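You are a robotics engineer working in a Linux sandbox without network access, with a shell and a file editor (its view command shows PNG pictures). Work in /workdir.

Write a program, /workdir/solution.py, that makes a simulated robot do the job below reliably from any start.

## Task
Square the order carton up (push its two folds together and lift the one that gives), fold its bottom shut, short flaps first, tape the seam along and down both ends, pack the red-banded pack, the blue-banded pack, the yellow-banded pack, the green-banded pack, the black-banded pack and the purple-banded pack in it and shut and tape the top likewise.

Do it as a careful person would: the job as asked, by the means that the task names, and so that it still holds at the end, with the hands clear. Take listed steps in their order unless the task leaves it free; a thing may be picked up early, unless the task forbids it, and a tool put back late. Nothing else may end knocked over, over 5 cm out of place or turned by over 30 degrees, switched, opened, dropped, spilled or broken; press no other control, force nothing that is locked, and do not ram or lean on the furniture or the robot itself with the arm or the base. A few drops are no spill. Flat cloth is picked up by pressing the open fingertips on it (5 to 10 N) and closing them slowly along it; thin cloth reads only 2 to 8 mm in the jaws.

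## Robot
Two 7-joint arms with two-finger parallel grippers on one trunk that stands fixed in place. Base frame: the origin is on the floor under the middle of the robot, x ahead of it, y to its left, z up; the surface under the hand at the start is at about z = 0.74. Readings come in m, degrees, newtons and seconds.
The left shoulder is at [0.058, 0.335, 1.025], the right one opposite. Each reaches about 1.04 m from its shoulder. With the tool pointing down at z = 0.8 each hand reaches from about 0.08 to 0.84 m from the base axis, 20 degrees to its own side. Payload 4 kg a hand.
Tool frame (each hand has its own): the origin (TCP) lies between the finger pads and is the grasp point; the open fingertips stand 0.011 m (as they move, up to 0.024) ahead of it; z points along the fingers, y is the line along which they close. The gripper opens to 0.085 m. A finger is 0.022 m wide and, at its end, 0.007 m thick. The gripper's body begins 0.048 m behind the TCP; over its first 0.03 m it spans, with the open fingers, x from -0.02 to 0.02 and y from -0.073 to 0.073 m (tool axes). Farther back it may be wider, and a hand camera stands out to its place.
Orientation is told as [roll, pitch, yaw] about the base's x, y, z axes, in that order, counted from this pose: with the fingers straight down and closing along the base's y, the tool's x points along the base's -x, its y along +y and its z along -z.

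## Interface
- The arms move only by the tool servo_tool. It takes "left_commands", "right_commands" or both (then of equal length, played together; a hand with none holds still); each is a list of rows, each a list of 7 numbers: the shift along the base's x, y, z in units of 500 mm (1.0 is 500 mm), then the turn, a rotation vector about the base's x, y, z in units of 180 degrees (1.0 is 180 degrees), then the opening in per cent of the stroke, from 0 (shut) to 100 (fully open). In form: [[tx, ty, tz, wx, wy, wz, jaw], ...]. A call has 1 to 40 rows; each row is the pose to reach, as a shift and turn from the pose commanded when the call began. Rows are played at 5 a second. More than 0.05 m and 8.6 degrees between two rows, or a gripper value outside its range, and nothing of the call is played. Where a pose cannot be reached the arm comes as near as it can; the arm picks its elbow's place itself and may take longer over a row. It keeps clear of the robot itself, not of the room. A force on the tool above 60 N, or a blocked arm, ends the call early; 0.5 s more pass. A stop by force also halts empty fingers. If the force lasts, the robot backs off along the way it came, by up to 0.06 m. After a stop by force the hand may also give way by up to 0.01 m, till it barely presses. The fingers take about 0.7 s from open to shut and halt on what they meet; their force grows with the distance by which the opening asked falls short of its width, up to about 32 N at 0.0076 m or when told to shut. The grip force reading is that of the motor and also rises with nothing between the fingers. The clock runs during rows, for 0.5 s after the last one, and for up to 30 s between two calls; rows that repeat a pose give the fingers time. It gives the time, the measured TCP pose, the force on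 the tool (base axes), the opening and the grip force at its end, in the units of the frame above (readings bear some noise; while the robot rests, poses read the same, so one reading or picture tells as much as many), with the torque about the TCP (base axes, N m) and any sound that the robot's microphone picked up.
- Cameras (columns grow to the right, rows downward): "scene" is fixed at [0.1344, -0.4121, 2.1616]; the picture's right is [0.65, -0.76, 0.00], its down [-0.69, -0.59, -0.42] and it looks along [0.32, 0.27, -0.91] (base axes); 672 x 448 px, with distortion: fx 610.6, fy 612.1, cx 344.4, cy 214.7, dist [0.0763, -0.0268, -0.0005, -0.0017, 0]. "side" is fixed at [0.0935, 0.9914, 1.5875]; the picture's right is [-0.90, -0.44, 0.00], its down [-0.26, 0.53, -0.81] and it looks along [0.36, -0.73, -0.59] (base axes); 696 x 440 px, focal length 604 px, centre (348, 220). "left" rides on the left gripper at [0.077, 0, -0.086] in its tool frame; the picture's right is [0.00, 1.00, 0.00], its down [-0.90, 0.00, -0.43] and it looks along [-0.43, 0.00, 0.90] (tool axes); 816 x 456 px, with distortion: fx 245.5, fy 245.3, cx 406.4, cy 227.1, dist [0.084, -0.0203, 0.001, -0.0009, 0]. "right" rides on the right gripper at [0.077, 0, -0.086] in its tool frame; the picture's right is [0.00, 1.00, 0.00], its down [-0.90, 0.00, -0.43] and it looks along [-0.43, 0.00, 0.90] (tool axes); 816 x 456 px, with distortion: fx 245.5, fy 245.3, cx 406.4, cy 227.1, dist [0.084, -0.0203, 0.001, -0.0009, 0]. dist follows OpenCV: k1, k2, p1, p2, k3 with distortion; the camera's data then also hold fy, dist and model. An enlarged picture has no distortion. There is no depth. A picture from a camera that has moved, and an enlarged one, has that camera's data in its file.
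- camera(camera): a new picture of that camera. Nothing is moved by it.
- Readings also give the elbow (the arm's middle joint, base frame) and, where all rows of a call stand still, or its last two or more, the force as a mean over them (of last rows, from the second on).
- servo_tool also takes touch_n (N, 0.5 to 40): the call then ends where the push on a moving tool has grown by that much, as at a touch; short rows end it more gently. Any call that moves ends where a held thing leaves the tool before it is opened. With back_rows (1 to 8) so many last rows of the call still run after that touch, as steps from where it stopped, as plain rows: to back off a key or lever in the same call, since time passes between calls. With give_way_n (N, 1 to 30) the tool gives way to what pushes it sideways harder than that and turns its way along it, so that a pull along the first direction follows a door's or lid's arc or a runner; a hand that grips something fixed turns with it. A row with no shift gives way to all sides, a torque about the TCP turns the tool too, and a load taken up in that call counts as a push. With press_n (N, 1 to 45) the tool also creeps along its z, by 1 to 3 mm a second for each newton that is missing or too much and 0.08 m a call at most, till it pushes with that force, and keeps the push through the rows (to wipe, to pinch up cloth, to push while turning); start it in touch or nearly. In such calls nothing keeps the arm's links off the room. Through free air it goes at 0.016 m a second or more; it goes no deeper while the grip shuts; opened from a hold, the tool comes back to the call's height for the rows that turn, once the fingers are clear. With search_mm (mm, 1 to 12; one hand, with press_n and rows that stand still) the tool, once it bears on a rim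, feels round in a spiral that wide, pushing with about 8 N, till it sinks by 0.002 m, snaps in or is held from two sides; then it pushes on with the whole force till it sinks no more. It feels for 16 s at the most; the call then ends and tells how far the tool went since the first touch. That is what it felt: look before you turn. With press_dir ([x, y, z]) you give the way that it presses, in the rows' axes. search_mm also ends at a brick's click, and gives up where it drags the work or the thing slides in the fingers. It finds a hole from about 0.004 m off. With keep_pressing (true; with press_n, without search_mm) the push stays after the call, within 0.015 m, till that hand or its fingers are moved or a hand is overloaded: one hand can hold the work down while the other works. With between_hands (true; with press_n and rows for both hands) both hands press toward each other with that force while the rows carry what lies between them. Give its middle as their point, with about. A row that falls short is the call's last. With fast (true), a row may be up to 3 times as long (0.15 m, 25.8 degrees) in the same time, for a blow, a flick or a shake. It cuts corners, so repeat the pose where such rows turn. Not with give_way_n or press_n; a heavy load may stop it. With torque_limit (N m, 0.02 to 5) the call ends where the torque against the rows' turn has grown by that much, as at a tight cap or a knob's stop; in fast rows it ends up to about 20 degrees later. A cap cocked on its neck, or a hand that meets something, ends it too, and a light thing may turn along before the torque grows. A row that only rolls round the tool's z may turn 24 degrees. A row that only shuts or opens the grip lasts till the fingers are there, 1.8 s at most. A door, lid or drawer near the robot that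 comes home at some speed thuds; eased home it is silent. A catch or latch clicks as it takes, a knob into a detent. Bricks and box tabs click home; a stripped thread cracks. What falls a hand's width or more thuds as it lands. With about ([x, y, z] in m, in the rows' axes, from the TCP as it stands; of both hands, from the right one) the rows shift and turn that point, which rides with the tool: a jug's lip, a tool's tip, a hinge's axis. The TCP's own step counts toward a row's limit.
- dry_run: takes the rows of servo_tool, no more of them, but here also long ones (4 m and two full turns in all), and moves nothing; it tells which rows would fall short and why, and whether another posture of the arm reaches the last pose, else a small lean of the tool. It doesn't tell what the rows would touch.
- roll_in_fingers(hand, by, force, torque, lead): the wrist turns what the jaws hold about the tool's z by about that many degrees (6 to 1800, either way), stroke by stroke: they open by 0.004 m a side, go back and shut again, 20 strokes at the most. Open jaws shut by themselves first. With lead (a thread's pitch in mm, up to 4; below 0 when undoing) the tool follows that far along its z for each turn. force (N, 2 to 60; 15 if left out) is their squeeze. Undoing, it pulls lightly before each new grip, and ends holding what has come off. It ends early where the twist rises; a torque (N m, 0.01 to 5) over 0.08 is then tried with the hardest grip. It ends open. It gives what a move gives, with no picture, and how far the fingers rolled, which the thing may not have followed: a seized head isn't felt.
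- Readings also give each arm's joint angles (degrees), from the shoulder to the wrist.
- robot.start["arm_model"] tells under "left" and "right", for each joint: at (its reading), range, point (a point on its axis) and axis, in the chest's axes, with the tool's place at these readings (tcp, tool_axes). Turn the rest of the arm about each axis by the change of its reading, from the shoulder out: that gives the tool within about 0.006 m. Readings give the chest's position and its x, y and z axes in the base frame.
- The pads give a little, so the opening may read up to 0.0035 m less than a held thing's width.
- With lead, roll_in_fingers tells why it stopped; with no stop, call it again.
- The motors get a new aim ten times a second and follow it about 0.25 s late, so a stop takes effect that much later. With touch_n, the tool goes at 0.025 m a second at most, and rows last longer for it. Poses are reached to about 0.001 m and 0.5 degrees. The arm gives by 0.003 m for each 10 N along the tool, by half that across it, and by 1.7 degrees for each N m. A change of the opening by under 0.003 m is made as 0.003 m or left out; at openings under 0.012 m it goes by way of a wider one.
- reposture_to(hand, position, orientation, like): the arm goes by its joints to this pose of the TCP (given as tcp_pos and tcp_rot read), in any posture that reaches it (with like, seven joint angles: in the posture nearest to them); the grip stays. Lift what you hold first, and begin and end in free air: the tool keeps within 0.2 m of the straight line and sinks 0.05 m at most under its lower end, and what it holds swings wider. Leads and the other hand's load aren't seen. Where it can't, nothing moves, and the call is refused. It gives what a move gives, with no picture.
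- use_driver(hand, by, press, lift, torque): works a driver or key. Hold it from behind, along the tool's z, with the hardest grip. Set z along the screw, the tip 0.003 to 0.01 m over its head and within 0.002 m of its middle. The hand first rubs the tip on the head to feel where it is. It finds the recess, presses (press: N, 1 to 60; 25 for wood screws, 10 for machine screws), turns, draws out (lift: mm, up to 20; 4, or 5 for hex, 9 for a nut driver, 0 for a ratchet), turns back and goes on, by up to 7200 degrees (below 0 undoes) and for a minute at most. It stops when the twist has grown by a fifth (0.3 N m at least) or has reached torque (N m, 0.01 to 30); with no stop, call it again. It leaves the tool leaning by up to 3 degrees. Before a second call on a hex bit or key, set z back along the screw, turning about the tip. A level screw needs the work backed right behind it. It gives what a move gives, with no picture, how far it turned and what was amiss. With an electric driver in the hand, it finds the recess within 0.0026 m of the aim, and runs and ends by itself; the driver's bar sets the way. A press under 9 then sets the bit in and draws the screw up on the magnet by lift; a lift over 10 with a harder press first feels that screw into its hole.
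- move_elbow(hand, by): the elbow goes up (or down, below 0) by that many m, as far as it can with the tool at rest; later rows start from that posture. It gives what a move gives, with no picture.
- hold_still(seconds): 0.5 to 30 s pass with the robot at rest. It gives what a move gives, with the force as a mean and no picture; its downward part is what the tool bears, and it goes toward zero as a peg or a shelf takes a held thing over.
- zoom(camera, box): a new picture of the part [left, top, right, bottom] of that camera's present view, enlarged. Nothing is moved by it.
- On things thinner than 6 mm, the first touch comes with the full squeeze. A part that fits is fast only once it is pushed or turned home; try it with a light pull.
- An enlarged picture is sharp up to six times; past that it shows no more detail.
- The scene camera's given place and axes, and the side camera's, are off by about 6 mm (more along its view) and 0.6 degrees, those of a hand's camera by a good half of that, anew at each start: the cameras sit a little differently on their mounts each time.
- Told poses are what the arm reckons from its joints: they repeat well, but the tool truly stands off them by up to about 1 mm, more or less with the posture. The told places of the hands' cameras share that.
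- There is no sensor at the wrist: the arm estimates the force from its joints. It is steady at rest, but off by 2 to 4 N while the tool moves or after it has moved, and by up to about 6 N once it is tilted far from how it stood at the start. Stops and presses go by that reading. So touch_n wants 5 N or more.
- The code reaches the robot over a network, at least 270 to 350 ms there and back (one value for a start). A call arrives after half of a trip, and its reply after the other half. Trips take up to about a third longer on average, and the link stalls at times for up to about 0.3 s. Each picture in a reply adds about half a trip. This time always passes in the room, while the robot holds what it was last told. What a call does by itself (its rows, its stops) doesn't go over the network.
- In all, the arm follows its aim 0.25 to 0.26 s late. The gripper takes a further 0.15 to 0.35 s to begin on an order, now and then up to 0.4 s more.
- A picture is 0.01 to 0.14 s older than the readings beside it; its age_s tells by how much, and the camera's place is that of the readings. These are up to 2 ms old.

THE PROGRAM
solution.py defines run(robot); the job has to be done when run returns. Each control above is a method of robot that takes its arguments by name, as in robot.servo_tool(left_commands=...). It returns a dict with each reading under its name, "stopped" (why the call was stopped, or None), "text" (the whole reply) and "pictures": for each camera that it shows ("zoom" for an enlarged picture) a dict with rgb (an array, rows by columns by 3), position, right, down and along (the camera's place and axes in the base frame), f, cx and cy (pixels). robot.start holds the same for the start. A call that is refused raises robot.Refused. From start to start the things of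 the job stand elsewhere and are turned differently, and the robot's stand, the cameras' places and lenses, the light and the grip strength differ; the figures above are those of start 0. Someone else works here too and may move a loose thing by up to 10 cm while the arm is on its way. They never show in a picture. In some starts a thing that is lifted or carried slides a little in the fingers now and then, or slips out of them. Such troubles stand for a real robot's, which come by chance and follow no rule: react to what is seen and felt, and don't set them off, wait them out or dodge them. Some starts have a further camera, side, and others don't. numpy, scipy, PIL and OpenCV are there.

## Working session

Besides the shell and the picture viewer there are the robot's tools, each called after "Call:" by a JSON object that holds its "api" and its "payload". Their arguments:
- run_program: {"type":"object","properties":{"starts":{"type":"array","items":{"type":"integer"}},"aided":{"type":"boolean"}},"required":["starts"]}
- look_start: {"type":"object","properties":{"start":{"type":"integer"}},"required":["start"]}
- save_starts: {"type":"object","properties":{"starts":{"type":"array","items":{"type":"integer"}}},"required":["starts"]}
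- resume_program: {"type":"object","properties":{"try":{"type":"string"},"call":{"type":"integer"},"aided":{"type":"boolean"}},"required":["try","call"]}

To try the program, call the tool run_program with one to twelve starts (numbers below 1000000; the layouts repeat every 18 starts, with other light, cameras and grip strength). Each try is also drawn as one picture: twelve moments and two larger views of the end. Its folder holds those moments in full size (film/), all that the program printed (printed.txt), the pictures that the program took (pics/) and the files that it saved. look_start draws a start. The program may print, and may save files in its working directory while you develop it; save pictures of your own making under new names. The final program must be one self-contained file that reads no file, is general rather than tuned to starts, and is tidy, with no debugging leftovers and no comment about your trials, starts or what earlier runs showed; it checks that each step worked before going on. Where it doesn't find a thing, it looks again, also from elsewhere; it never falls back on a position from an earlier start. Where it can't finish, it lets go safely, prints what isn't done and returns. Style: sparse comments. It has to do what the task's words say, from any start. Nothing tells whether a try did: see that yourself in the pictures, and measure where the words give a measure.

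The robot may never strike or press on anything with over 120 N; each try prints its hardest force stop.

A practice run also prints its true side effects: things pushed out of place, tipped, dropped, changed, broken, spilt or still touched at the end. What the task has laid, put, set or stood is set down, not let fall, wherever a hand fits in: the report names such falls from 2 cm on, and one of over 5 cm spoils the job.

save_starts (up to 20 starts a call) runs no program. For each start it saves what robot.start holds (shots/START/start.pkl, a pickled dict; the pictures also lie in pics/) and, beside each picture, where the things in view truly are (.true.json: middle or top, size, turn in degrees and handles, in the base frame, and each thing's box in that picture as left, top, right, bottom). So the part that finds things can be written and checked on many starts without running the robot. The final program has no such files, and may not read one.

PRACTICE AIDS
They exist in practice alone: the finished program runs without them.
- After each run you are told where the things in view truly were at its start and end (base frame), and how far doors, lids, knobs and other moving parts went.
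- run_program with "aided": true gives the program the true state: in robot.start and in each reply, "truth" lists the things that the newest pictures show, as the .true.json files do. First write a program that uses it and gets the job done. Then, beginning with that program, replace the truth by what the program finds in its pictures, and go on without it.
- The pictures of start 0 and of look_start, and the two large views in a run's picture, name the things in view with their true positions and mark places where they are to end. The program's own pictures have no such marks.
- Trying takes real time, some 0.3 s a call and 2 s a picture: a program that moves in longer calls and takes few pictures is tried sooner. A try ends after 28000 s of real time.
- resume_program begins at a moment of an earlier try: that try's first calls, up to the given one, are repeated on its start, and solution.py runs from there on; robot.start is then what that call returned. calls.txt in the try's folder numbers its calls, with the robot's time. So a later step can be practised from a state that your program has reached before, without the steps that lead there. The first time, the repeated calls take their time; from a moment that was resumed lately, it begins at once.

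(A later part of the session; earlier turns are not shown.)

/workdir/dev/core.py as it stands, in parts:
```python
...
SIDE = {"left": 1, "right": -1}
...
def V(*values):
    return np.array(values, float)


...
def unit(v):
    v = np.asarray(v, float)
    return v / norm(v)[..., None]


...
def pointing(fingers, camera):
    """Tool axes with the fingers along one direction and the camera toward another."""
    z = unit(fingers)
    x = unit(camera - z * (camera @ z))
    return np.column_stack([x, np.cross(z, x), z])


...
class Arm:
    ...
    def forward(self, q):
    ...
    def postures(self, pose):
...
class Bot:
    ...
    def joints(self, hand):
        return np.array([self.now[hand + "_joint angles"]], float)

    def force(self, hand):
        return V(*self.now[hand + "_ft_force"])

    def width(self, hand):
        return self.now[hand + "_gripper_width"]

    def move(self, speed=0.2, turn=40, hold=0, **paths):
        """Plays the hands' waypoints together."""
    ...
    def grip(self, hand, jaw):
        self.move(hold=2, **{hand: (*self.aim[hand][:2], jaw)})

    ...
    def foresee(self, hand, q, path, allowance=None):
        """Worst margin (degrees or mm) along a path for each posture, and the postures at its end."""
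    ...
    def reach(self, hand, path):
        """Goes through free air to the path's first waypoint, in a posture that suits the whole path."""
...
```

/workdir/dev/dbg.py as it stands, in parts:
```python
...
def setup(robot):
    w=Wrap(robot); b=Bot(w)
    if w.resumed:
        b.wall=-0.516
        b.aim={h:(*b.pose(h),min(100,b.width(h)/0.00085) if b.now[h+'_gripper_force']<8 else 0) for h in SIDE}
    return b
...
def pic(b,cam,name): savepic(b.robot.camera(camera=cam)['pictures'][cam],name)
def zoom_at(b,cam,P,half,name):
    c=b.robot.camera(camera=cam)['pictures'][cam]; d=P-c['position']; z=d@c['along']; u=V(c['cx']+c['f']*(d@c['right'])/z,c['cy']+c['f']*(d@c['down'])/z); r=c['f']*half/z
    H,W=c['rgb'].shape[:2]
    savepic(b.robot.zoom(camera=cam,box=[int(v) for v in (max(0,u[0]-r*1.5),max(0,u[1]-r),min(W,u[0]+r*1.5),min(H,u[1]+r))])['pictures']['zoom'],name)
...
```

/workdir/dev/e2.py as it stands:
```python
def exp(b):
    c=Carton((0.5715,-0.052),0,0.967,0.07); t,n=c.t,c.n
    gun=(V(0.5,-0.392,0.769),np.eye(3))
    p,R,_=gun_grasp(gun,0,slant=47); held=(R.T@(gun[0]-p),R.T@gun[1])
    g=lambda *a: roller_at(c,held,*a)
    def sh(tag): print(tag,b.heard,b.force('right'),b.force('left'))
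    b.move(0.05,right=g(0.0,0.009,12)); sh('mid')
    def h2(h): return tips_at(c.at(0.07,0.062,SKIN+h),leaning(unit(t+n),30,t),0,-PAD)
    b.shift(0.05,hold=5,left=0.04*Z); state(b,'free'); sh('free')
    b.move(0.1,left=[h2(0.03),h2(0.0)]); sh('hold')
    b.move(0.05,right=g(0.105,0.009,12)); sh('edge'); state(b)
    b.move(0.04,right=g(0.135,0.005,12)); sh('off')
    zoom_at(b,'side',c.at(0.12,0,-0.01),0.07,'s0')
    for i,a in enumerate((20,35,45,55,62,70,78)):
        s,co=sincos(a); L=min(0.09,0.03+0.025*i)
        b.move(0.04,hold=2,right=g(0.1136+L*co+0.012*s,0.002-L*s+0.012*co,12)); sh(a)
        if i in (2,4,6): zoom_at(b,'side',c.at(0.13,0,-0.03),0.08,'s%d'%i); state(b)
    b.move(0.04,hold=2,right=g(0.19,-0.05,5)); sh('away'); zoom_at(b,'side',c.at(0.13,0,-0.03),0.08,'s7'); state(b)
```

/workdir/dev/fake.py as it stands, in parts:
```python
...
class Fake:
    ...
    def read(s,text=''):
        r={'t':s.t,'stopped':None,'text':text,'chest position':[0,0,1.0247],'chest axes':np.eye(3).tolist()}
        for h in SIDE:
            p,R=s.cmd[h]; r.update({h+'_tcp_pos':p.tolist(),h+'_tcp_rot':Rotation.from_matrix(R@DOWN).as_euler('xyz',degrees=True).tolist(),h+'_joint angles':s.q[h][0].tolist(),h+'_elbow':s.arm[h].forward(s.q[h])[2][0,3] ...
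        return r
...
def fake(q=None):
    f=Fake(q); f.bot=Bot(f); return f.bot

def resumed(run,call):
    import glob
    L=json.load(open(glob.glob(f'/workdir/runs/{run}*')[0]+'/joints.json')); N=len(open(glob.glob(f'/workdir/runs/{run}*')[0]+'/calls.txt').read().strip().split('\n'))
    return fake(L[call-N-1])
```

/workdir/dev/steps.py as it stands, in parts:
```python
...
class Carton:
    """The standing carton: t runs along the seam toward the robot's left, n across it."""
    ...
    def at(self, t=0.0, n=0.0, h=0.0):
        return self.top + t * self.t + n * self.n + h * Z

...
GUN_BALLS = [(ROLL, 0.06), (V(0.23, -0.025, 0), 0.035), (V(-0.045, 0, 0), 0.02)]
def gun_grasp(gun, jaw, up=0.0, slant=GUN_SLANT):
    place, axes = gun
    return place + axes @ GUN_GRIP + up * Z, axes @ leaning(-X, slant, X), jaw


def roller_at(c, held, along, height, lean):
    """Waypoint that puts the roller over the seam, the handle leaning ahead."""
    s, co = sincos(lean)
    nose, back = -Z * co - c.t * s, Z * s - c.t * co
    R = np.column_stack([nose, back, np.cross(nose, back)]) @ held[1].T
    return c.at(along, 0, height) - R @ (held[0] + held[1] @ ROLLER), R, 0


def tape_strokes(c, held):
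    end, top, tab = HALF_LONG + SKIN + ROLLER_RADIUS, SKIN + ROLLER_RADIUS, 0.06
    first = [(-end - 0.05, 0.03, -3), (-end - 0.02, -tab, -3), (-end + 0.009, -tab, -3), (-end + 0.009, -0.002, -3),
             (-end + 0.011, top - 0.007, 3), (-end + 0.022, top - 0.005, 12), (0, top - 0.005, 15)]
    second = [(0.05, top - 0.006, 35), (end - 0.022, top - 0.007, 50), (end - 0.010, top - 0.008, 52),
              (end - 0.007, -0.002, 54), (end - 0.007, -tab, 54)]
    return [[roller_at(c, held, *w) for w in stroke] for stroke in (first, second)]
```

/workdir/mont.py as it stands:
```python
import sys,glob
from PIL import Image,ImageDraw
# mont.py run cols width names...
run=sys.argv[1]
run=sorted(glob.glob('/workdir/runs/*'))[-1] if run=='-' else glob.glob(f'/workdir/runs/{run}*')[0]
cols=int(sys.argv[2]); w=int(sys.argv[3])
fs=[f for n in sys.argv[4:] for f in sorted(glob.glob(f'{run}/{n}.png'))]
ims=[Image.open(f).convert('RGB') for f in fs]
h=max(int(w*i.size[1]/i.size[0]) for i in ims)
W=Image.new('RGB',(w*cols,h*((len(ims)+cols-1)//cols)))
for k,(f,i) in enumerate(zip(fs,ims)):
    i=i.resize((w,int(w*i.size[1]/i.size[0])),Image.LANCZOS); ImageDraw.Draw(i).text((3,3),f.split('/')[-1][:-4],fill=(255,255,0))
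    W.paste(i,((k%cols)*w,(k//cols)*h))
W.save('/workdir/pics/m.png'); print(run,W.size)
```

Call:
{"api": "resume_program", "payload": {"try": "025_start0", "call": 136, "aided": true}}

```text
start 0: the program ran to its end; ended at 226 s after 5 calls; force stops 0; side effects: order gun is still touched; picture: runs/032_start0/film.png
truly, at the start (base frame, m): order carton middle [0.595, 0.02, 0.742], turned -90.0 degrees; red-banded pack middle [0.457, 0.276, 0.765], turned 0.0 degrees; order carton inside top [0.533, 0.02, 0.833], turned -90.0 degrees; blue-banded pack middle [0.542, 0.276, 0.765], turned 0.0 degrees; yellow-banded pack middle [0.627, 0.276, 0.765], turned 0.0 degrees; green-banded pack middle [0.712, 0.276, 0.765], turned 0.0 degrees; black-banded pack middle [0.515, -0.51, 0.765], turned 90.0 degrees; purple-banded pack middle [0.725, -0.51, 0.765], turned 90.0 degrees; order carton back bottom flap middle [0.481, -0.16, 0.752], turned to 0.0 degrees (shut 90.0, open 0.0); order carton back wall middle [0.595, -0.16, 0.752], turned to 178.0 degrees (shut 90.0, open 0.0); red tape gun middle [0.594, -0.374, 0.769], turned 0.0 degrees; order carton left bottom flap middle [0.485, 0.04, 0.749], turned to 0.0 degrees (shut 90.0, open 0.0); order carton left wall middle [0.595, 0.04, 0.749], turned to 2.0 degrees (shut 90.0, open 0.0); order carton front bottom flap middle [0.481, 0.02, 0.742], turned to 0.0 degrees (shut 90.0, open 0.0); order carton back top flap middle [0.709, -0.16, 0.752], turned to 0.0 degrees (shut 90.0, open 0.0); order carton left top flap middle [0.705, 0.04, 0.749], turned to 0.0 degrees (shut 90.0, open 0.0)
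truly, at the end (base frame, m): order carton middle [0.478, -0.052, 0.899], turned -90.0 degrees; red-banded pack middle [0.457, 0.276, 0.765], turned 0.0 degrees; order carton inside top [0.57, -0.052, 0.961], turned -90.0 degrees; blue-banded pack middle [0.542, 0.276, 0.765], turned 0.0 degrees; yellow-banded pack middle [0.627, 0.276, 0.765], turned 0.0 degrees; green-banded pack middle [0.712, 0.276, 0.765], turned 0.0 degrees; black-banded pack middle [0.515, -0.51, 0.765], turned 90.0 degrees; purple-banded pack middle [0.725, -0.51, 0.765], turned 90.0 degrees; red tape gun middle [0.571, -0.073, 1.129], turned -92.0 degrees; order carton left bottom flap middle [0.57, 0.013, 0.963], turned to 90.0 degrees (shut 90.0, open 0.0); order carton back bottom flap middle [0.616, -0.053, 0.967], turned to 90.3 degrees (shut 90.0, open 0.0); order carton left wall middle [0.57, 0.059, 0.899], turned to 89.4 degrees (shut 90.0, open 0.0); order carton front bottom flap middle [0.524, -0.052, 0.967], turned to 90.2 degrees (shut 90.0, open 0.0); order carton back wall middle [0.662, -0.053, 0.899], turned to 90.6 degrees (shut 90.0, open 0.0); order carton right bottom flap middle [0.571, -0.119, 0.963], turned to 90.0 degrees (shut 90.0, open 0.0); order carton left top flap middle [0.57, 0.059, 0.789], turned to 0.0 degrees (shut 90.0, open 0.0)
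truly, parts that move: order carton back bottom flap turns from 90 (shut) to 0 (open) degrees: 0 at the start, 0 to 90.3 on the way, 90.3 at the end; order carton back wall turns from 90 (shut) to 0 (open) degrees: 178 at the start, 90.6 to 178 on the way, 90.6 at the end; order carton left bottom flap turns from 90 (shut) to 0 (open) degrees: 0 at the start, 0 to 90 on the way, 90 at the end; order carton left wall turns from 90 (shut) to 0 (open) degrees: 2 at the start, 2 to 89.4 on the way, 89.4 at the end; order carton front bottom flap turns from 90 (shut) to 0 (open) degrees: 0 at the start, 0 to 90.3 on the way, 90.2 at the end; order carton back top flap turns from 90 (shut) to 0 (open) degrees: 0 at the start, 0 to 0 on the way, 0 at the end; order carton left top flap turns from 90 (shut) to 0 (open) degrees: 0 at the start, 0 to 0 on the way, 0 at the end; order carton right bottom flap turns from 90 (shut) to 0 (open) degrees: 90 at the start, 90 to 90 on the way, 90 at the end
mid heard: rip [-1.7 -3.  10.1] [ 2.7  1.9 17.5]
  #2 servo ['stopped in row 4 (left hand): the held thing left the tool; the commanded pose is now the measured one']
  C free #4 [0.57, -0.052, 0.961] -90.0 90 bbf=90 fbf=90 lbf=90 lw=89 rbf=90
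free  [-1.   0.6  5.6] [ 2.2  0.8 -3. ]
  #5 servo ['left hand out of reach, approached as far as the arm can: row 4 (row 4: the arm is stretched; short by 0.012 m and 4.0 degrees)']
TROUBLE a pose is out of reach [('exp', 581), ('move', 221), ('play', 252)]
```

```bash
cd /workdir && sed -i 's/leaning(unit(t+n),30,t)/leaning(t,40)/; s/g(0.0,0.009,12)/g(0.0,0.010,12)/; s/g(0.105,0.009,12)/g(0.105,0.010,8)/' dev/e2.py && sed -i 's/0.012\*co,12)/0.012*co,8)/; s/0.005,12)/0.005,8)/' dev/e2.py && python3 - <<'E'
import json
L=json.load(open('/workdir/runs/032_start0/joints.json')); print(L[0])
E
dev/off dev/e2.py "fake(json.load(open('/workdir/runs/032_start0/joints.json'))[0])"
```

```text
{'left': [14.0, 34.2, -0.8, 79.1, -32.9, 61.9, -89.6], 'right': [49.2, 18.6, 1.8, 76.8, 41.3, 65.7, 125.9]}
{'arms': (7, 'exp:16'), 'hands': (-30, 'exp:16'), 'y': (-358, 'exp:10'), 'lim': (49, 'exp:7'), 'mast': (191, 'exp:16')} [] 26
```

```bash
cd /workdir && sed -i 's/c.at(0.07,0.062,SKIN+h),leaning(t,40)/c.at(0.085,-0.07,SKIN+h),leaning(unit(t-0.6*n),65)/; s/b.move(0.1,left=\[h2(0.03),h2(0.0)\])/b.move(0.1,left=[shifted(h2(0.03),0.05*t+0.05*n),h2(0.03),h2(-0.005)])/' dev/e2.py; dev/off dev/e2.py "fake(json.load(open('/workdir/runs/032_start0/joints.json'))[0])"; ./mk2 < dev/e2.py
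```

```text
{'arms': (63, 'exp:16'), 'hands': (-1, 'exp:16'), 'y': (-358, 'exp:10'), 'lim': (29, 'exp:10'), 'mast': (191, 'exp:16')} [] 27
```

Call:
{"api": "resume_program", "payload": {"try": "025_start0", "call": 136, "aided": true}}

```text
start 0: the program ran to its end; ended at 257 s after 30 calls; force stops 0; side effects: order carton front bottom is still touched; order gun is still touched; picture: runs/033_start0/film.png
truly, at the start (base frame, m): order carton middle [0.595, 0.02, 0.742], turned -90.0 degrees; red-banded pack middle [0.457, 0.276, 0.765], turned 0.0 degrees; order carton inside top [0.533, 0.02, 0.833], turned -90.0 degrees; blue-banded pack middle [0.542, 0.276, 0.765], turned 0.0 degrees; yellow-banded pack middle [0.627, 0.276, 0.765], turned 0.0 degrees; green-banded pack middle [0.712, 0.276, 0.765], turned 0.0 degrees; black-banded pack middle [0.515, -0.51, 0.765], turned 90.0 degrees; purple-banded pack middle [0.725, -0.51, 0.765], turned 90.0 degrees; order carton back bottom flap middle [0.481, -0.16, 0.752], turned to 0.0 degrees (shut 90.0, open 0.0); order carton back wall middle [0.595, -0.16, 0.752], turned to 178.0 degrees (shut 90.0, open 0.0); red tape gun middle [0.594, -0.374, 0.769], turned 0.0 degrees; order carton left bottom flap middle [0.485, 0.04, 0.749], turned to 0.0 degrees (shut 90.0, open 0.0); order carton left wall middle [0.595, 0.04, 0.749], turned to 2.0 degrees (shut 90.0, open 0.0); order carton front bottom flap middle [0.481, 0.02, 0.742], turned to 0.0 degrees (shut 90.0, open 0.0); order carton back top flap middle [0.709, -0.16, 0.752], turned to 0.0 degrees (shut 90.0, open 0.0); order carton left top flap middle [0.705, 0.04, 0.749], turned to 0.0 degrees (shut 90.0, open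 0.0)
truly, at the end (base frame, m): order carton middle [0.483, -0.053, 0.899], turned -90.0 degrees; red-banded pack middle [0.457, 0.276, 0.765], turned 0.0 degrees; order carton inside top [0.575, -0.052, 0.961], turned -90.0 degrees; blue-banded pack middle [0.542, 0.276, 0.765], turned 0.0 degrees; yellow-banded pack middle [0.627, 0.276, 0.765], turned 0.0 degrees; green-banded pack middle [0.712, 0.276, 0.765], turned 0.0 degrees; black-banded pack middle [0.515, -0.51, 0.765], turned 90.0 degrees; purple-banded pack middle [0.725, -0.51, 0.765], turned 90.0 degrees; red tape gun middle [0.571, 0.099, 1.063], turned -110.0 degrees; order carton left bottom flap middle [0.574, 0.013, 0.963], turned to 90.0 degrees (shut 90.0, open 0.0); order carton front bottom flap middle [0.529, -0.053, 0.967], turned to 90.3 degrees (shut 90.0, open 0.0); order carton left wall middle [0.575, 0.059, 0.899], turned to 89.4 degrees (shut 90.0, open 0.0); order carton back bottom flap middle [0.621, -0.054, 0.967], turned to 90.1 degrees (shut 90.0, open 0.0); order carton right bottom flap middle [0.576, -0.119, 0.963], turned to 90.0 degrees (shut 90.0, open 0.0); order carton left top flap middle [0.575, 0.059, 0.789], turned to 0.0 degrees (shut 90.0, open 0.0); order carton back wall middle [0.667, -0.054, 0.899], turned to 90.6 degrees (shut 90.0, open 0.0)
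truly, parts that move: order carton back bottom flap turns from 90 (shut) to 0 (open) degrees: 0 at the start, 0 to 90.3 on the way, 90.1 at the end; order carton back wall turns from 90 (shut) to 0 (open) degrees: 178 at the start, 90.6 to 178 on the way, 90.6 at the end; order carton left bottom flap turns from 90 (shut) to 0 (open) degrees: 0 at the start, 0 to 90 on the way, 90 at the end; order carton left wall turns from 90 (shut) to 0 (open) degrees: 2 at the start, 2 to 89.4 on the way, 89.4 at the end; order carton front bottom flap turns from 90 (shut) to 0 (open) degrees: 0 at the start, 0 to 90.3 on the way, 90.3 at the end; order carton back top flap turns from 90 (shut) to 0 (open) degrees: 0 at the start, 0 to 0 on the way, 0 at the end; order carton left top flap turns from 90 (shut) to 0 (open) degrees: 0 at the start, 0 to 0 on the way, 0 at the end; order carton right bottom flap turns from 90 (shut) to 0 (open) degrees: 90 at the start, 90 to 90 on the way, 90 at the end
mid heard: rip [-0.9 -1.9  7.9] [ 2.6  1.9 17.7]
  #2 servo ['stopped in row 4 (left hand): the held thing left the tool; the commanded pose is now the measured one']
  C free #4 [0.57, -0.052, 0.961] -90.0 90 bbf=90 fbf=90 lbf=90 lw=89 rbf=90
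free  [-0.9  0.7  4.5] [ 3.1  0.9 -3.5]
hold  [ 0.9 -0.1  4.4] [ 3.4  7.3 38.3]
edge heard: rip, rip [-0.5 -1.5  5.2] [ 5.   5.9 39.8]
  C  #7 [0.575, -0.052, 0.961] -90.0 90 bbf=90 fbf=90 lbf=90 lw=89 rbf=90
off  [-0.7 -0.3 -3.6] [ 4.8  6.3 39.9]
20  [-1.8 -1.  -4.1] [ 4.8  6.3 40.1]
35  [-2.2 -0.5 -3.4] [ 4.8  6.1 40. ]
45  [-2.1  0.2 -2.8] [ 4.8  6.2 39.9]
  C  #16 [0.576, -0.052, 0.961] -90.0 90 bbf=90 fbf=90 lbf=90 lw=89 rbf=90
55  [-0.5  2.7  1.2] [ 5.   5.8 39.8]
62  [-1.3  8.4 10.3] [ 4.7  5.7 39.8]
  C  #21 [0.575, -0.052, 0.961] -90.0 90 bbf=90 fbf=90 lbf=90 lw=89 rbf=90
70  [ 0.7 17.1 17.2] [ 4.1  5.5 39.5]
78  [ 0.2 21.8 24.8] [ 4.1  5.3 39.5]
  C  #26 [0.574, -0.052, 0.961] -90.0 90 bbf=90 fbf=90 lbf=90 lw=89 rbf=90
away  [-2.4 -0.9 -3.5] [ 3.9  5.5 39.6]
  C  #30 [0.575, -0.052, 0.961] -90.0 90 bbf=90 fbf=90 lbf=90 lw=89 rbf=90
```

```bash
cd /workdir && python3 mont.py 033 3 520 s0 s2 s4 s6 s7
```

```text
/workdir/runs/033_start0 (1560, 656)
```

View /workdir/pics/m.png

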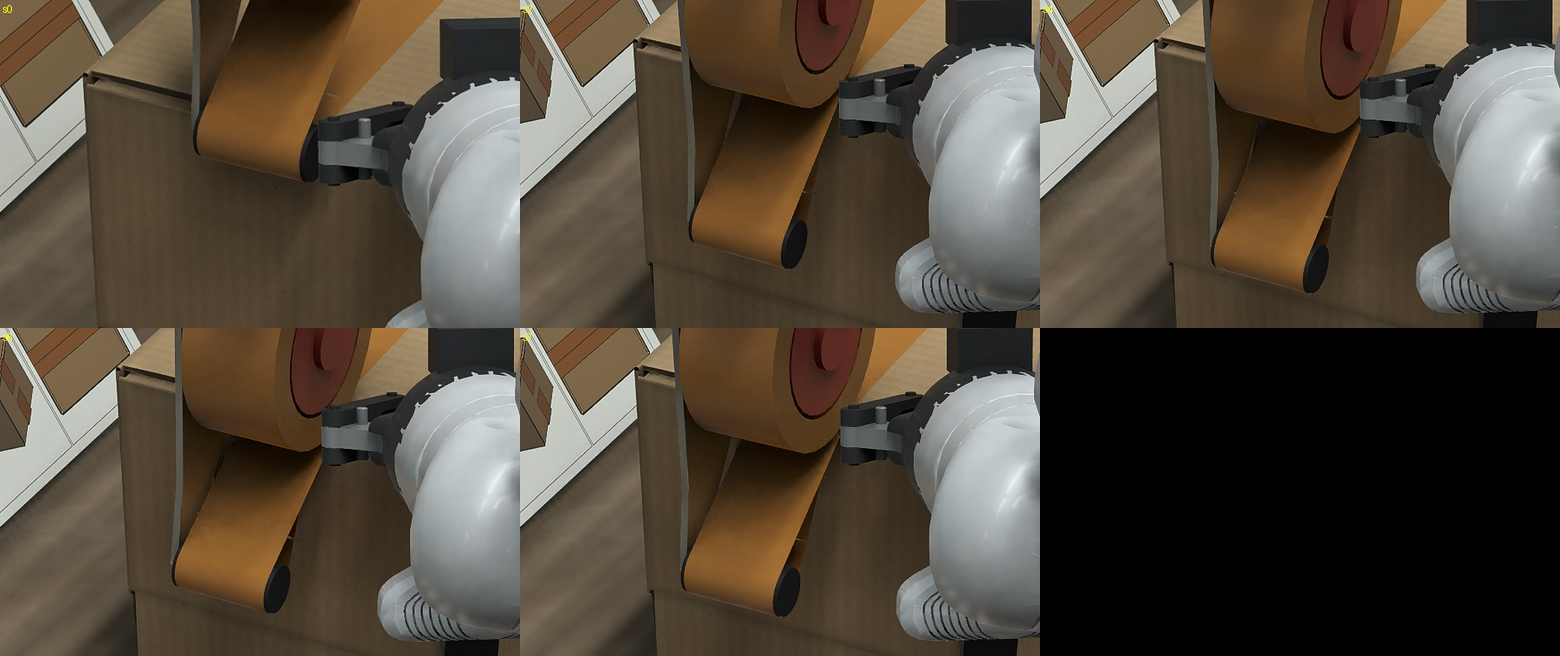

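View /workdir/runs/033_start0/film.png

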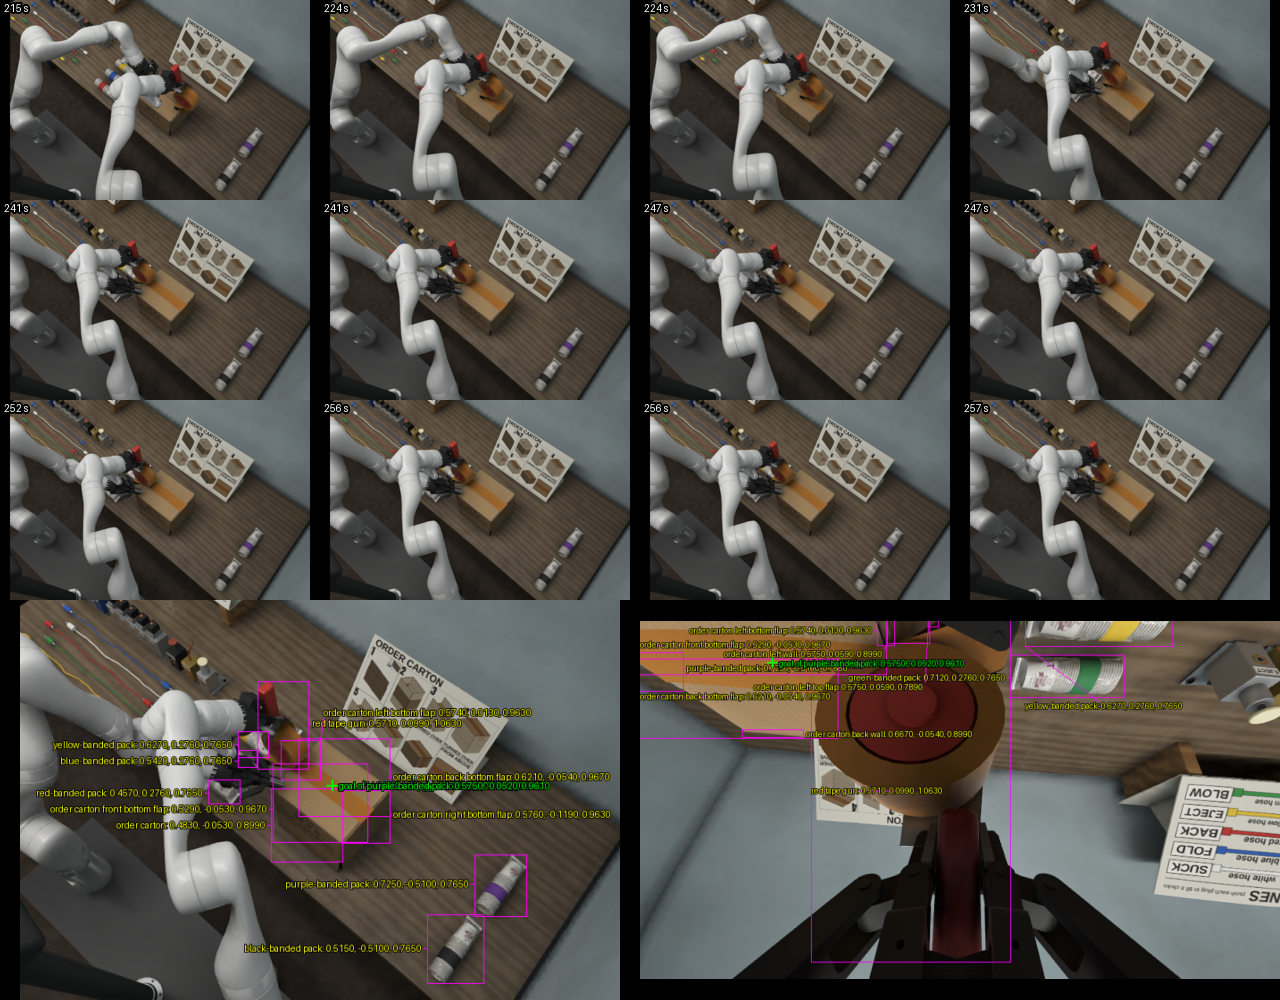

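```bash
cd /workdir && tail -3 runs/033_start0/calls.txt; cat > dev/e3.py <<'E'
def exp(b):
    c=Carton((0.5715,-0.052),0,0.967,0.07); t,n=c.t,c.n
    gun=(V(0.5,-0.392,0.769),np.eye(3))
    p,R,_=gun_grasp(gun,0,slant=47); held=(R.T@(gun[0]-p),R.T@gun[1])
    g=lambda *a: roller_at(c,held,*a)
    def sh(tag): print(tag,b.heard,b.force('right'),b.force('left'))
    zoom_at(b,'left',c.at(0.14,0,-0.02),0.06,'s0')
    b.move(0.04,hold=2,right=g(0.21,-0.01,0)); sh('up')
    pic(b,'left','s1')
    b.move(0.04,hold=2,right=g(0.16,0.09,0)); sh('up')
    pic(b,'left','s2');zoom_at(b,'side',c.at(0.13,0,0.0),0.08,'s3')
E
./mk2 < dev/e3.py
```

```text
164 255.1 s camera
165 255.7 s zoom
166 256.4 s camera
```

Call:
{"api": "resume_program", "payload": {"try": "033_start0", "call": 163}}

```text
start 0: the program ran to its end; ended at 265 s after 8 calls; force stops 0; side effects: order carton front bottom is still touched; order gun is still touched; picture: runs/034_start0/film.png
truly, at the start (base frame, m): order carton middle [0.595, 0.02, 0.742], turned -90.0 degrees; red-banded pack middle [0.457, 0.276, 0.765], turned 0.0 degrees; order carton inside top [0.533, 0.02, 0.833], turned -90.0 degrees; blue-banded pack middle [0.542, 0.276, 0.765], turned 0.0 degrees; yellow-banded pack middle [0.627, 0.276, 0.765], turned 0.0 degrees; green-banded pack middle [0.712, 0.276, 0.765], turned 0.0 degrees; black-banded pack middle [0.515, -0.51, 0.765], turned 90.0 degrees; purple-banded pack middle [0.725, -0.51, 0.765], turned 90.0 degrees; order carton back bottom flap middle [0.481, -0.16, 0.752], turned to 0.0 degrees (shut 90.0, open 0.0); order carton back wall middle [0.595, -0.16, 0.752], turned to 178.0 degrees (shut 90.0, open 0.0); red tape gun middle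 [0.594, -0.374, 0.769], turned 0.0 degrees; order carton left bottom flap middle [0.485, 0.04, 0.749], turned to 0.0 degrees (shut 90.0, open 0.0); order carton left wall middle [0.595, 0.04, 0.749], turned to 2.0 degrees (shut 90.0, open 0.0); order carton front bottom flap middle [0.481, 0.02, 0.742], turned to 0.0 degrees (shut 90.0, open 0.0); order carton back top flap middle [0.709, -0.16, 0.752], turned to 0.0 degrees (shut 90.0, open 0.0); order carton left top flap middle [0.705, 0.04, 0.749], turned to 0.0 degrees (shut 90.0, open 0.0)
truly, at the end (base frame, m): order carton middle [0.483, -0.053, 0.899], turned -90.0 degrees; red-banded pack middle [0.457, 0.276, 0.765], turned 0.0 degrees; order carton inside top [0.575, -0.053, 0.961], turned -90.0 degrees; blue-banded pack middle [0.542, 0.276, 0.765], turned 0.0 degrees; yellow-banded pack middle [0.627, 0.276, 0.765], turned 0.0 degrees; green-banded pack middle [0.712, 0.276, 0.765], turned 0.0 degrees; black-banded pack middle [0.515, -0.51, 0.765], turned 90.0 degrees; purple-banded pack middle [0.725, -0.51, 0.765], turned 90.0 degrees; red tape gun middle [0.571, 0.057, 1.193], turned -13.0 degrees; order carton left bottom flap middle [0.575, 0.013, 0.963], turned to 90.0 degrees (shut 90.0, open 0.0); order carton front bottom flap middle [0.529, -0.053, 0.967], turned to 90.3 degrees (shut 90.0, open 0.0); order carton left wall middle [0.575, 0.059, 0.899], turned to 89.5 degrees (shut 90.0, open 0.0); order carton back bottom flap middle [0.621, -0.054, 0.967], turned to 90.0 degrees (shut 90.0, open 0.0); order carton right bottom flap middle [0.576, -0.119, 0.963], turned to 90.0 degrees (shut 90.0, open 0.0); order carton left top flap middle [0.575, 0.058, 0.789], turned to 0.0 degrees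 (shut 90.0, open 0.0); order carton back wall middle [0.667, -0.054, 0.899], turned to 90.5 degrees (shut 90.0, open 0.0)
truly, parts that move: order carton back bottom flap turns from 90 (shut) to 0 (open) degrees: 0 at the start, 0 to 90.3 on the way, 90 at the end; order carton back wall turns from 90 (shut) to 0 (open) degrees: 178 at the start, 90.5 to 178 on the way, 90.5 at the end; order carton left bottom flap turns from 90 (shut) to 0 (open) degrees: 0 at the start, 0 to 90 on the way, 90 at the end; order carton left wall turns from 90 (shut) to 0 (open) degrees: 2 at the start, 2 to 89.5 on the way, 89.5 at the end; order carton front bottom flap turns from 90 (shut) to 0 (open) degrees: 0 at the start, 0 to 90.3 on the way, 90.3 at the end; order carton back top flap turns from 90 (shut) to 0 (open) degrees: 0 at the start, 0 to 0 on the way, 0 at the end; order carton left top flap turns from 90 (shut) to 0 (open) degrees: 0 at the start, 0 to 0 on the way, 0 at the end; order carton right bottom flap turns from 90 (shut) to 0 (open) degrees: 90 at the start, 90 to 90 on the way, 90 at the end
  #3 servo ['heard: snap']
up heard: snap [-0.4  0.3 -4. ] [ 4.1  5.5 39.5]
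up  [-1.5 -0.8 -3.5] [ 4.4  5.3 39.5]
```

```bash
cd /workdir && python3 mont.py - 2 700 s0 s1 s2 s3
```

```text
/workdir/runs/034_start0 (1400, 884)
```

View /workdir/pics/m.png

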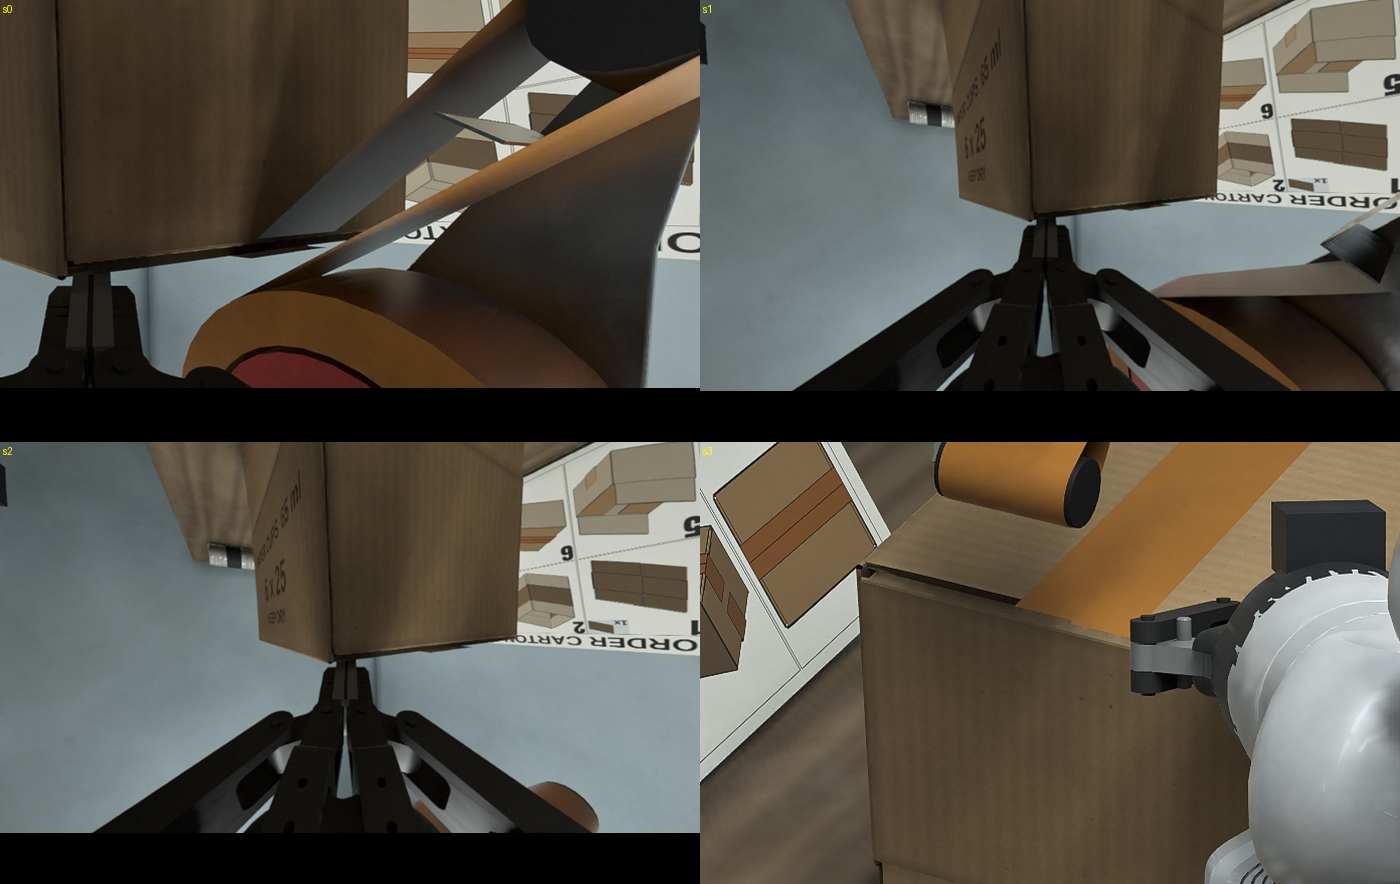

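```bash
cd /workdir
cat > dev/t3.py <<'E'
exec(open('dev/fake.py').read())
b=resumed('029',108); A=b.arm['right']
def swing(q):
    S,E,W=A.forward(q)[2][:,1::2].transpose(1,0,2); u=unit(W-S); up=unit(Z-u*u[:,2:]); e=E-S
    return np.degrees(np.arctan2((e*np.cross(up,u)).sum(1),(e*up).sum(1))),E
for gxy,cxy in (((0.5,-0.392),(0.593,0.0)),((0.6,-0.3),(0.6,0.05)),((0.5,-0.24),(0.56,0.08))):
  gun=(V(*gxy,0.769),np.eye(3)); b.wall=gxy[1]-0.26
  p,R,_=gun_grasp(gun,0); held=(R.T@(gun[0]-p),R.T@gun[1]); b.load['right']=[(*(held[0]+held[1]@m),r) for m,r in GUN_BALLS]
  for yaw in (35,45):
    c=Carton(cxy,yaw,0.967,0.07); a,bb=tape_strokes(c,held); b.things=[c]
    path=[gun_grasp(gun,60),gun_grasp(gun,0,0.27)]+a+bb
    q=A.postures(path[0]); s,E=swing(q); Q=[q]; M=[]
    for k in range(1,len(path)):
        m,e=b.foresee('right',Q[-1],path[k-1:k+1]); Q.append(e); M.append(m)
    M=np.array(M); print(gxy,cxy,yaw)
    for i in np.argsort(-M.min(0))[:3]: print('  ',M[:,i].min().round(),M[:,i].argmin(),*[f"{int(swing(Q[k][i:i+1])[0][0])} {swing(Q[k][i:i+1])[1][0,1]:.2f} {Q[k][i,4:].round().astype(int)}" for k in (0,1,2,3,-1)])
E
python3 dev/t3.py
```

```text
(0.5, -0.392) (0.593, 0.0) 35
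   -39.0 12 80 -0.09 [-140   95  107] 79 -0.08 [-91  89  88] 76 -0.13 [ -97   97 -119] 76 -0.08 [-100   93 -109] 136 0.08 [ -75   80 -149]
   -44.0 12 80 -0.09 [-139   96  107] 81 -0.08 [-94  91  88] 77 -0.13 [ -99   98 -119] 77 -0.08 [-101   94 -109] 136 0.08 [ -76   79 -149]
   -49.0 12 -49 -0.63 [-21 -60  61] -1 -0.35 [-47  11  56] 1 -0.32 [ -33   57 -137] 0 -0.32 [ -37   40 -129] 19 -0.02 [  52   61 -224]
(0.5, -0.392) (0.593, 0.0) 45
   -56.0 12 9 -0.35 [-161   58  170] -1 -0.34 [-49  12  58] 3 -0.32 [ -39   67 -130] 1 -0.31 [ -42   51 -120] 20 -0.07 [  61   49 -231]
   -58.0 12 -49 -0.63 [-21 -60  61] -1 -0.35 [-47  11  56] 1 -0.32 [ -36   67 -131] 0 -0.32 [ -39   50 -121] 16 -0.08 [  65   51 -233]
   -61.0 12 -39 -0.60 [-15 -57  49] -3 -0.36 [-38  10  48] -5 -0.34 [ -29   65 -134] -6 -0.34 [ -33   48 -125] 8 -0.09 [  70   57 -236]
(0.6, -0.3) (0.6, 0.05) 35
   -1.0 2 -39 -0.50 [-33 -52  52] -17 -0.41 [-113  -22  116] -24 -0.38 [-176  -51   17] -22 -0.38 [-175  -34   16] -6 -0.01 [-107  -79  -45]
   -15.0 2 -29 -0.46 [-28 -47  41] -9 -0.37 [-126  -16  127] -14 -0.35 [-189  -51   25] -13 -0.35 [-190  -34   26] 4 -0.01 [-116  -74  -43]
   -20.0 2 29 -0.15 [-157   43  135] -7 -0.36 [-132  -14  131] -10 -0.34 [-193  -52   27] -10 -0.34 [-195  -35   30] 8 -0.00 [-120  -72  -41]
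(0.6, -0.3) (0.6, 0.05) 45
   -0.0 4 -39 -0.50 [-33 -52  52] -17 -0.41 [-113  -22  116] -33 -0.38 [-175  -61   26] -30 -0.39 [-175  -43   27] -7 -0.06 [-100  -71  -54]
   -15.0 2 -29 -0.46 [-28 -47  41] -9 -0.37 [-126  -16  127] -21 -0.36 [-188  -61   33] -20 -0.36 [-190  -43   36] 1 -0.06 [-107  -64  -52]
   -20.0 2 29 -0.15 [-157   43  135] -7 -0.36 [-132  -14  131] -16 -0.35 [-193  -62   35] -16 -0.35 [-195  -43   39] 5 -0.06 [-110  -61  -51]
(0.5, -0.24) (0.56, 0.08) 35
   4.0 12 -39 -0.42 [-35 -71  36] -9 -0.37 [-108  -24   99] -25 -0.38 [-171  -48   10] -22 -0.38 [-168  -31    6] -12 0.01 [-104  -87  -43]
   -12.0 2 -30 -0.38 [-32 -66  27] -3 -0.34 [-116  -19  104] -13 -0.35 [-187  -47   20] -12 -0.34 [-186  -30   20] 0 0.01 [-114  -81  -41]
   -20.0 0 -49 -0.46 [-37 -77  44] -28 -0.45 [-96 -42  90] -38 -0.42 [-153  -50   -1] -33 -0.41 [-149  -34   -9] -22 0.01 [-95 -92 -44]
(0.5, -0.24) (0.56, 0.08) 45
   5.0 4 -39 -0.42 [-35 -71  36] -9 -0.37 [-108  -24   99] -33 -0.39 [-170  -56   20] -30 -0.39 [-170  -38   19] -12 -0.04 [-99 -79 -53]
   -14.0 2 -30 -0.38 [-32 -66  27] -3 -0.34 [-116  -19  104] -19 -0.35 [-188  -56   30] -18 -0.35 [-189  -38   32] -1 -0.04 [-108  -71  -51]
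   -20.0 0 -49 -0.46 [-37 -77  44] -28 -0.45 [-96 -42  90] -48 -0.42 [-153  -58   11] -42 -0.43 [-151  -41    6] -22 -0.04 [-92 -85 -54]
```

```bash
cd /workdir && sed -i 's/axes @ leaning(-X, slant, X), jaw/axes @ leaning(-X, slant), jaw/' dev/steps.py && cat > dev/e4.py <<'E'
def exp(b):
    gun=(V(0.5,-0.392,0.769),np.eye(3)); G=lambda jaw,up=0,s=28: gun_grasp(gun,jaw,up,s)
    def gs(tag):
        if hasattr(b.robot,'truth'): b.robot.camera(camera='left'); g=b.robot.truth['red tape gun']; print(tag,g['centre'],g['yaw'],g['tilt'],g['handles'][0],b.force('right'),b.width('right'))
    b.reach('left',(V(0.5,-0.17,0.86),pointing(-Y-0.1*Z,Z),100))
    b.reach('right',[G(60,0.12),G(60),G(0,0.27)]); b.move(0.1,right=G(60,0.03)); b.move(0.03,right=G(60)); gs('down')
    zoom_at(b,'left',V(0.5,-0.392,0.8),0.08,'s0')
    for s in (32,36,40,44):
        b.move(0.03,hold=2,right=G(60,0,s)); print(s,b.force('right'),b.now['right_torque'])
        if b.force('right')[2]>8: break
    zoom_at(b,'left',V(0.5,-0.392,0.8),0.08,'s1')
    b.move(0.03,right=G(60)); b.grip('right',0); b.move(0.08,hold=10,right=G(0,0.15)); gs('up')
    zoom_at(b,'left',V(0.55,-0.392,0.92),0.11,'s2')
    b.move(0.15,hold=10,right=[G(0,0.2),G(0,0.15)]*3); gs('shaken')
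E
dev/off dev/e4.py "fake()"; ./mk2 < dev/e4.py
```

```text
{'arms': (173, 'exp:9'), 'hands': (93, 'exp:5'), 'y': (-496, 'exp:5'), 'lim': (16, 'exp:9'), 'mast': (259, 'exp:14')} ['r:exp:6'] 35
```

Call:
{"api": "run_program", "payload": {"starts": [36], "aided": true}}

```text
start 36: the program ran to its end; ended at 4 s after 1 calls; force stops 0; side effects: none; picture: runs/035_start36/film.png
truly, at the start (base frame, m): order carton middle [0.595, 0.02, 0.742], turned -90.0 degrees; red-banded pack middle [0.457, 0.276, 0.765], turned 0.0 degrees; order carton inside top [0.533, 0.02, 0.833], turned -90.0 degrees; blue-banded pack middle [0.542, 0.276, 0.765], turned 0.0 degrees; yellow-banded pack middle [0.627, 0.276, 0.765], turned 0.0 degrees; green-banded pack middle [0.712, 0.276, 0.765], turned 0.0 degrees; black-banded pack middle [0.515, -0.51, 0.765], turned 90.0 degrees; purple-banded pack middle [0.725, -0.51, 0.765], turned 90.0 degrees; order carton back bottom flap middle [0.481, -0.16, 0.752], turned to 0.0 degrees (shut 90.0, open 0.0); order carton back wall middle [0.595, -0.16, 0.752], turned to 178.0 degrees (shut 90.0, open 0.0); order carton front bottom flap middle [0.481, 0.02, 0.742], turned to 0.0 degrees (shut 90.0, open 0.0); order carton left bottom flap middle [0.485, 0.04, 0.749], turned to 0.0 degrees (shut 90.0, open 0.0); order carton left wall middle [0.595, 0.04, 0.749], turned to 2.0 degrees (shut 90.0, open 0.0); order carton back top flap middle [0.709, -0.16, 0.752], turned to 0.0 degrees (shut 90.0, open 0.0); red tape gun middle [0.594, -0.374, 0.769], turned 0.0 degrees
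truly, at the end (base frame, m): order carton middle [0.595, 0.02, 0.742], turned -90.0 degrees; red-banded pack middle [0.457, 0.276, 0.765], turned 0.0 degrees; order carton inside top [0.533, 0.02, 0.833], turned -90.0 degrees; blue-banded pack middle [0.542, 0.276, 0.765], turned 0.0 degrees; yellow-banded pack middle [0.627, 0.276, 0.765], turned 0.0 degrees; green-banded pack middle [0.712, 0.276, 0.765], turned 0.0 degrees; black-banded pack middle [0.515, -0.51, 0.765], turned 90.0 degrees; purple-banded pack middle [0.725, -0.51, 0.765], turned 90.0 degrees; order carton back bottom flap middle [0.481, -0.16, 0.752], turned to 0.0 degrees (shut 90.0, open 0.0); order carton back wall middle [0.595, -0.16, 0.752], turned to 178.0 degrees (shut 90.0, open 0.0); order carton front bottom flap middle [0.481, 0.02, 0.742], turned to 0.0 degrees (shut 90.0, open 0.0); order carton back top flap middle [0.709, -0.16, 0.752], turned to 0.0 degrees (shut 90.0, open 0.0); order carton left bottom flap middle [0.485, 0.04, 0.749], turned to 0.0 degrees (shut 90.0, open 0.0); red tape gun middle [0.594, -0.374, 0.769], turned 0.0 degrees; order carton left wall middle [0.595, 0.04, 0.749], turned to 2.0 degrees (shut 90.0, open 0.0); order carton front top flap middle [0.709, 0.02, 0.742], turned to 0.0 degrees (shut 90.0, open 0.0)
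truly, parts that move: order carton back bottom flap turns from 90 (shut) to 0 (open) degrees: 0 at the start, 0 to 0 on the way, 0 at the end; order carton back wall turns from 90 (shut) to 0 (open) degrees: 178 at the start, 178 to 178 on the way, 178 at the end; order carton front bottom flap turns from 90 (shut) to 0 (open) degrees: 0 at the start, 0 to 0 on the way, 0 at the end; order carton left bottom flap turns from 90 (shut) to 0 (open) degrees: 0 at the start, 0 to 0 on the way, 0 at the end; order carton left wall turns from 90 (shut) to 0 (open) degrees: 2 at the start, 2 to 2 on the way, 2 at the end; order carton back top flap turns from 90 (shut) to 0 (open) degrees: 0 at the start, 0 to 0 on the way, 0 at the end; order carton front top flap turns from 90 (shut) to 0 (open) degrees: 0 at the start, 0 to 0 on the way, 0 at the end
TROUBLE the right arm finds no clear way at exp:577: -53 -53 -53 [('exp', 577), ('reach', 565)]
```

```bash
cd /workdir && python3 mont.py - 3 520 s0 s1 s2
```

```text
Traceback (most recent call last):
  File "/workdir/mont.py", line 9, in <module>
    h=max(int(w*i.size[1]/i.size[0]) for i in ims)
ValueError: max() iterable argument is empty
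```

View /workdir/pics/m.png

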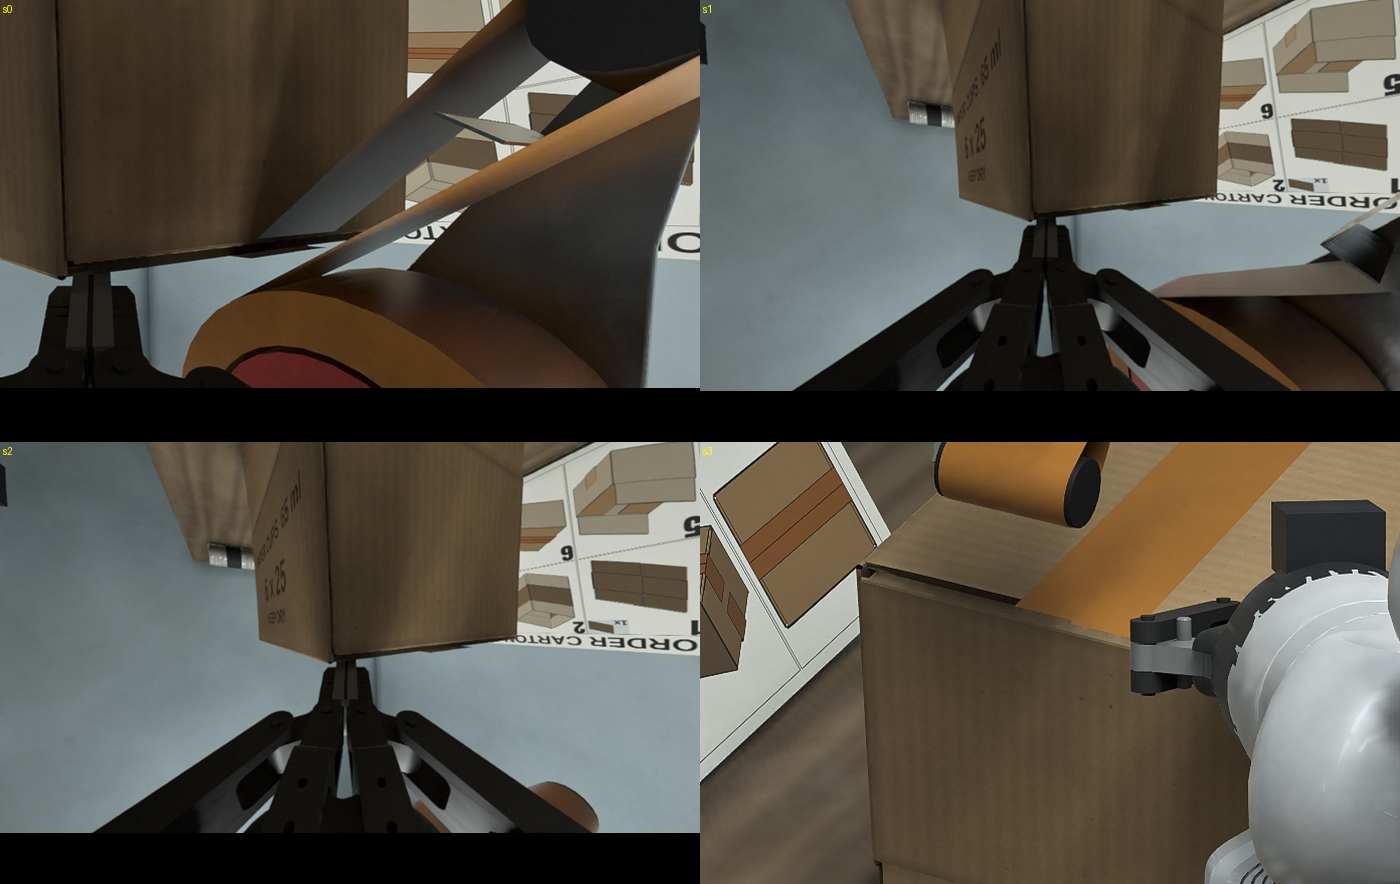

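```bash
cd /workdir && sed -i 's/^    w=Wrap(robot); b=Bot(w)$/    w=Wrap(robot); b=Bot(w); b.wall=-0.55/; /b.wall=-0.516/d' dev/dbg.py && sed -i 's/f=Fake(q); f.bot=Bot(f); return f.bot/f=Fake(q); f.bot=Bot(f); f.bot.wall=-0.55; return f.bot/' dev/fake.py && cat >> dev/fake.py <<'E'
def begun(s):
    import pickle
    d=pickle.load(open(f'/workdir/shots/{s}/start.pkl','rb')); return fake({h:d[h+'_joint angles'] for h in SIDE})
E
./mk2 < dev/e4.py
```

```text
(no output)
```

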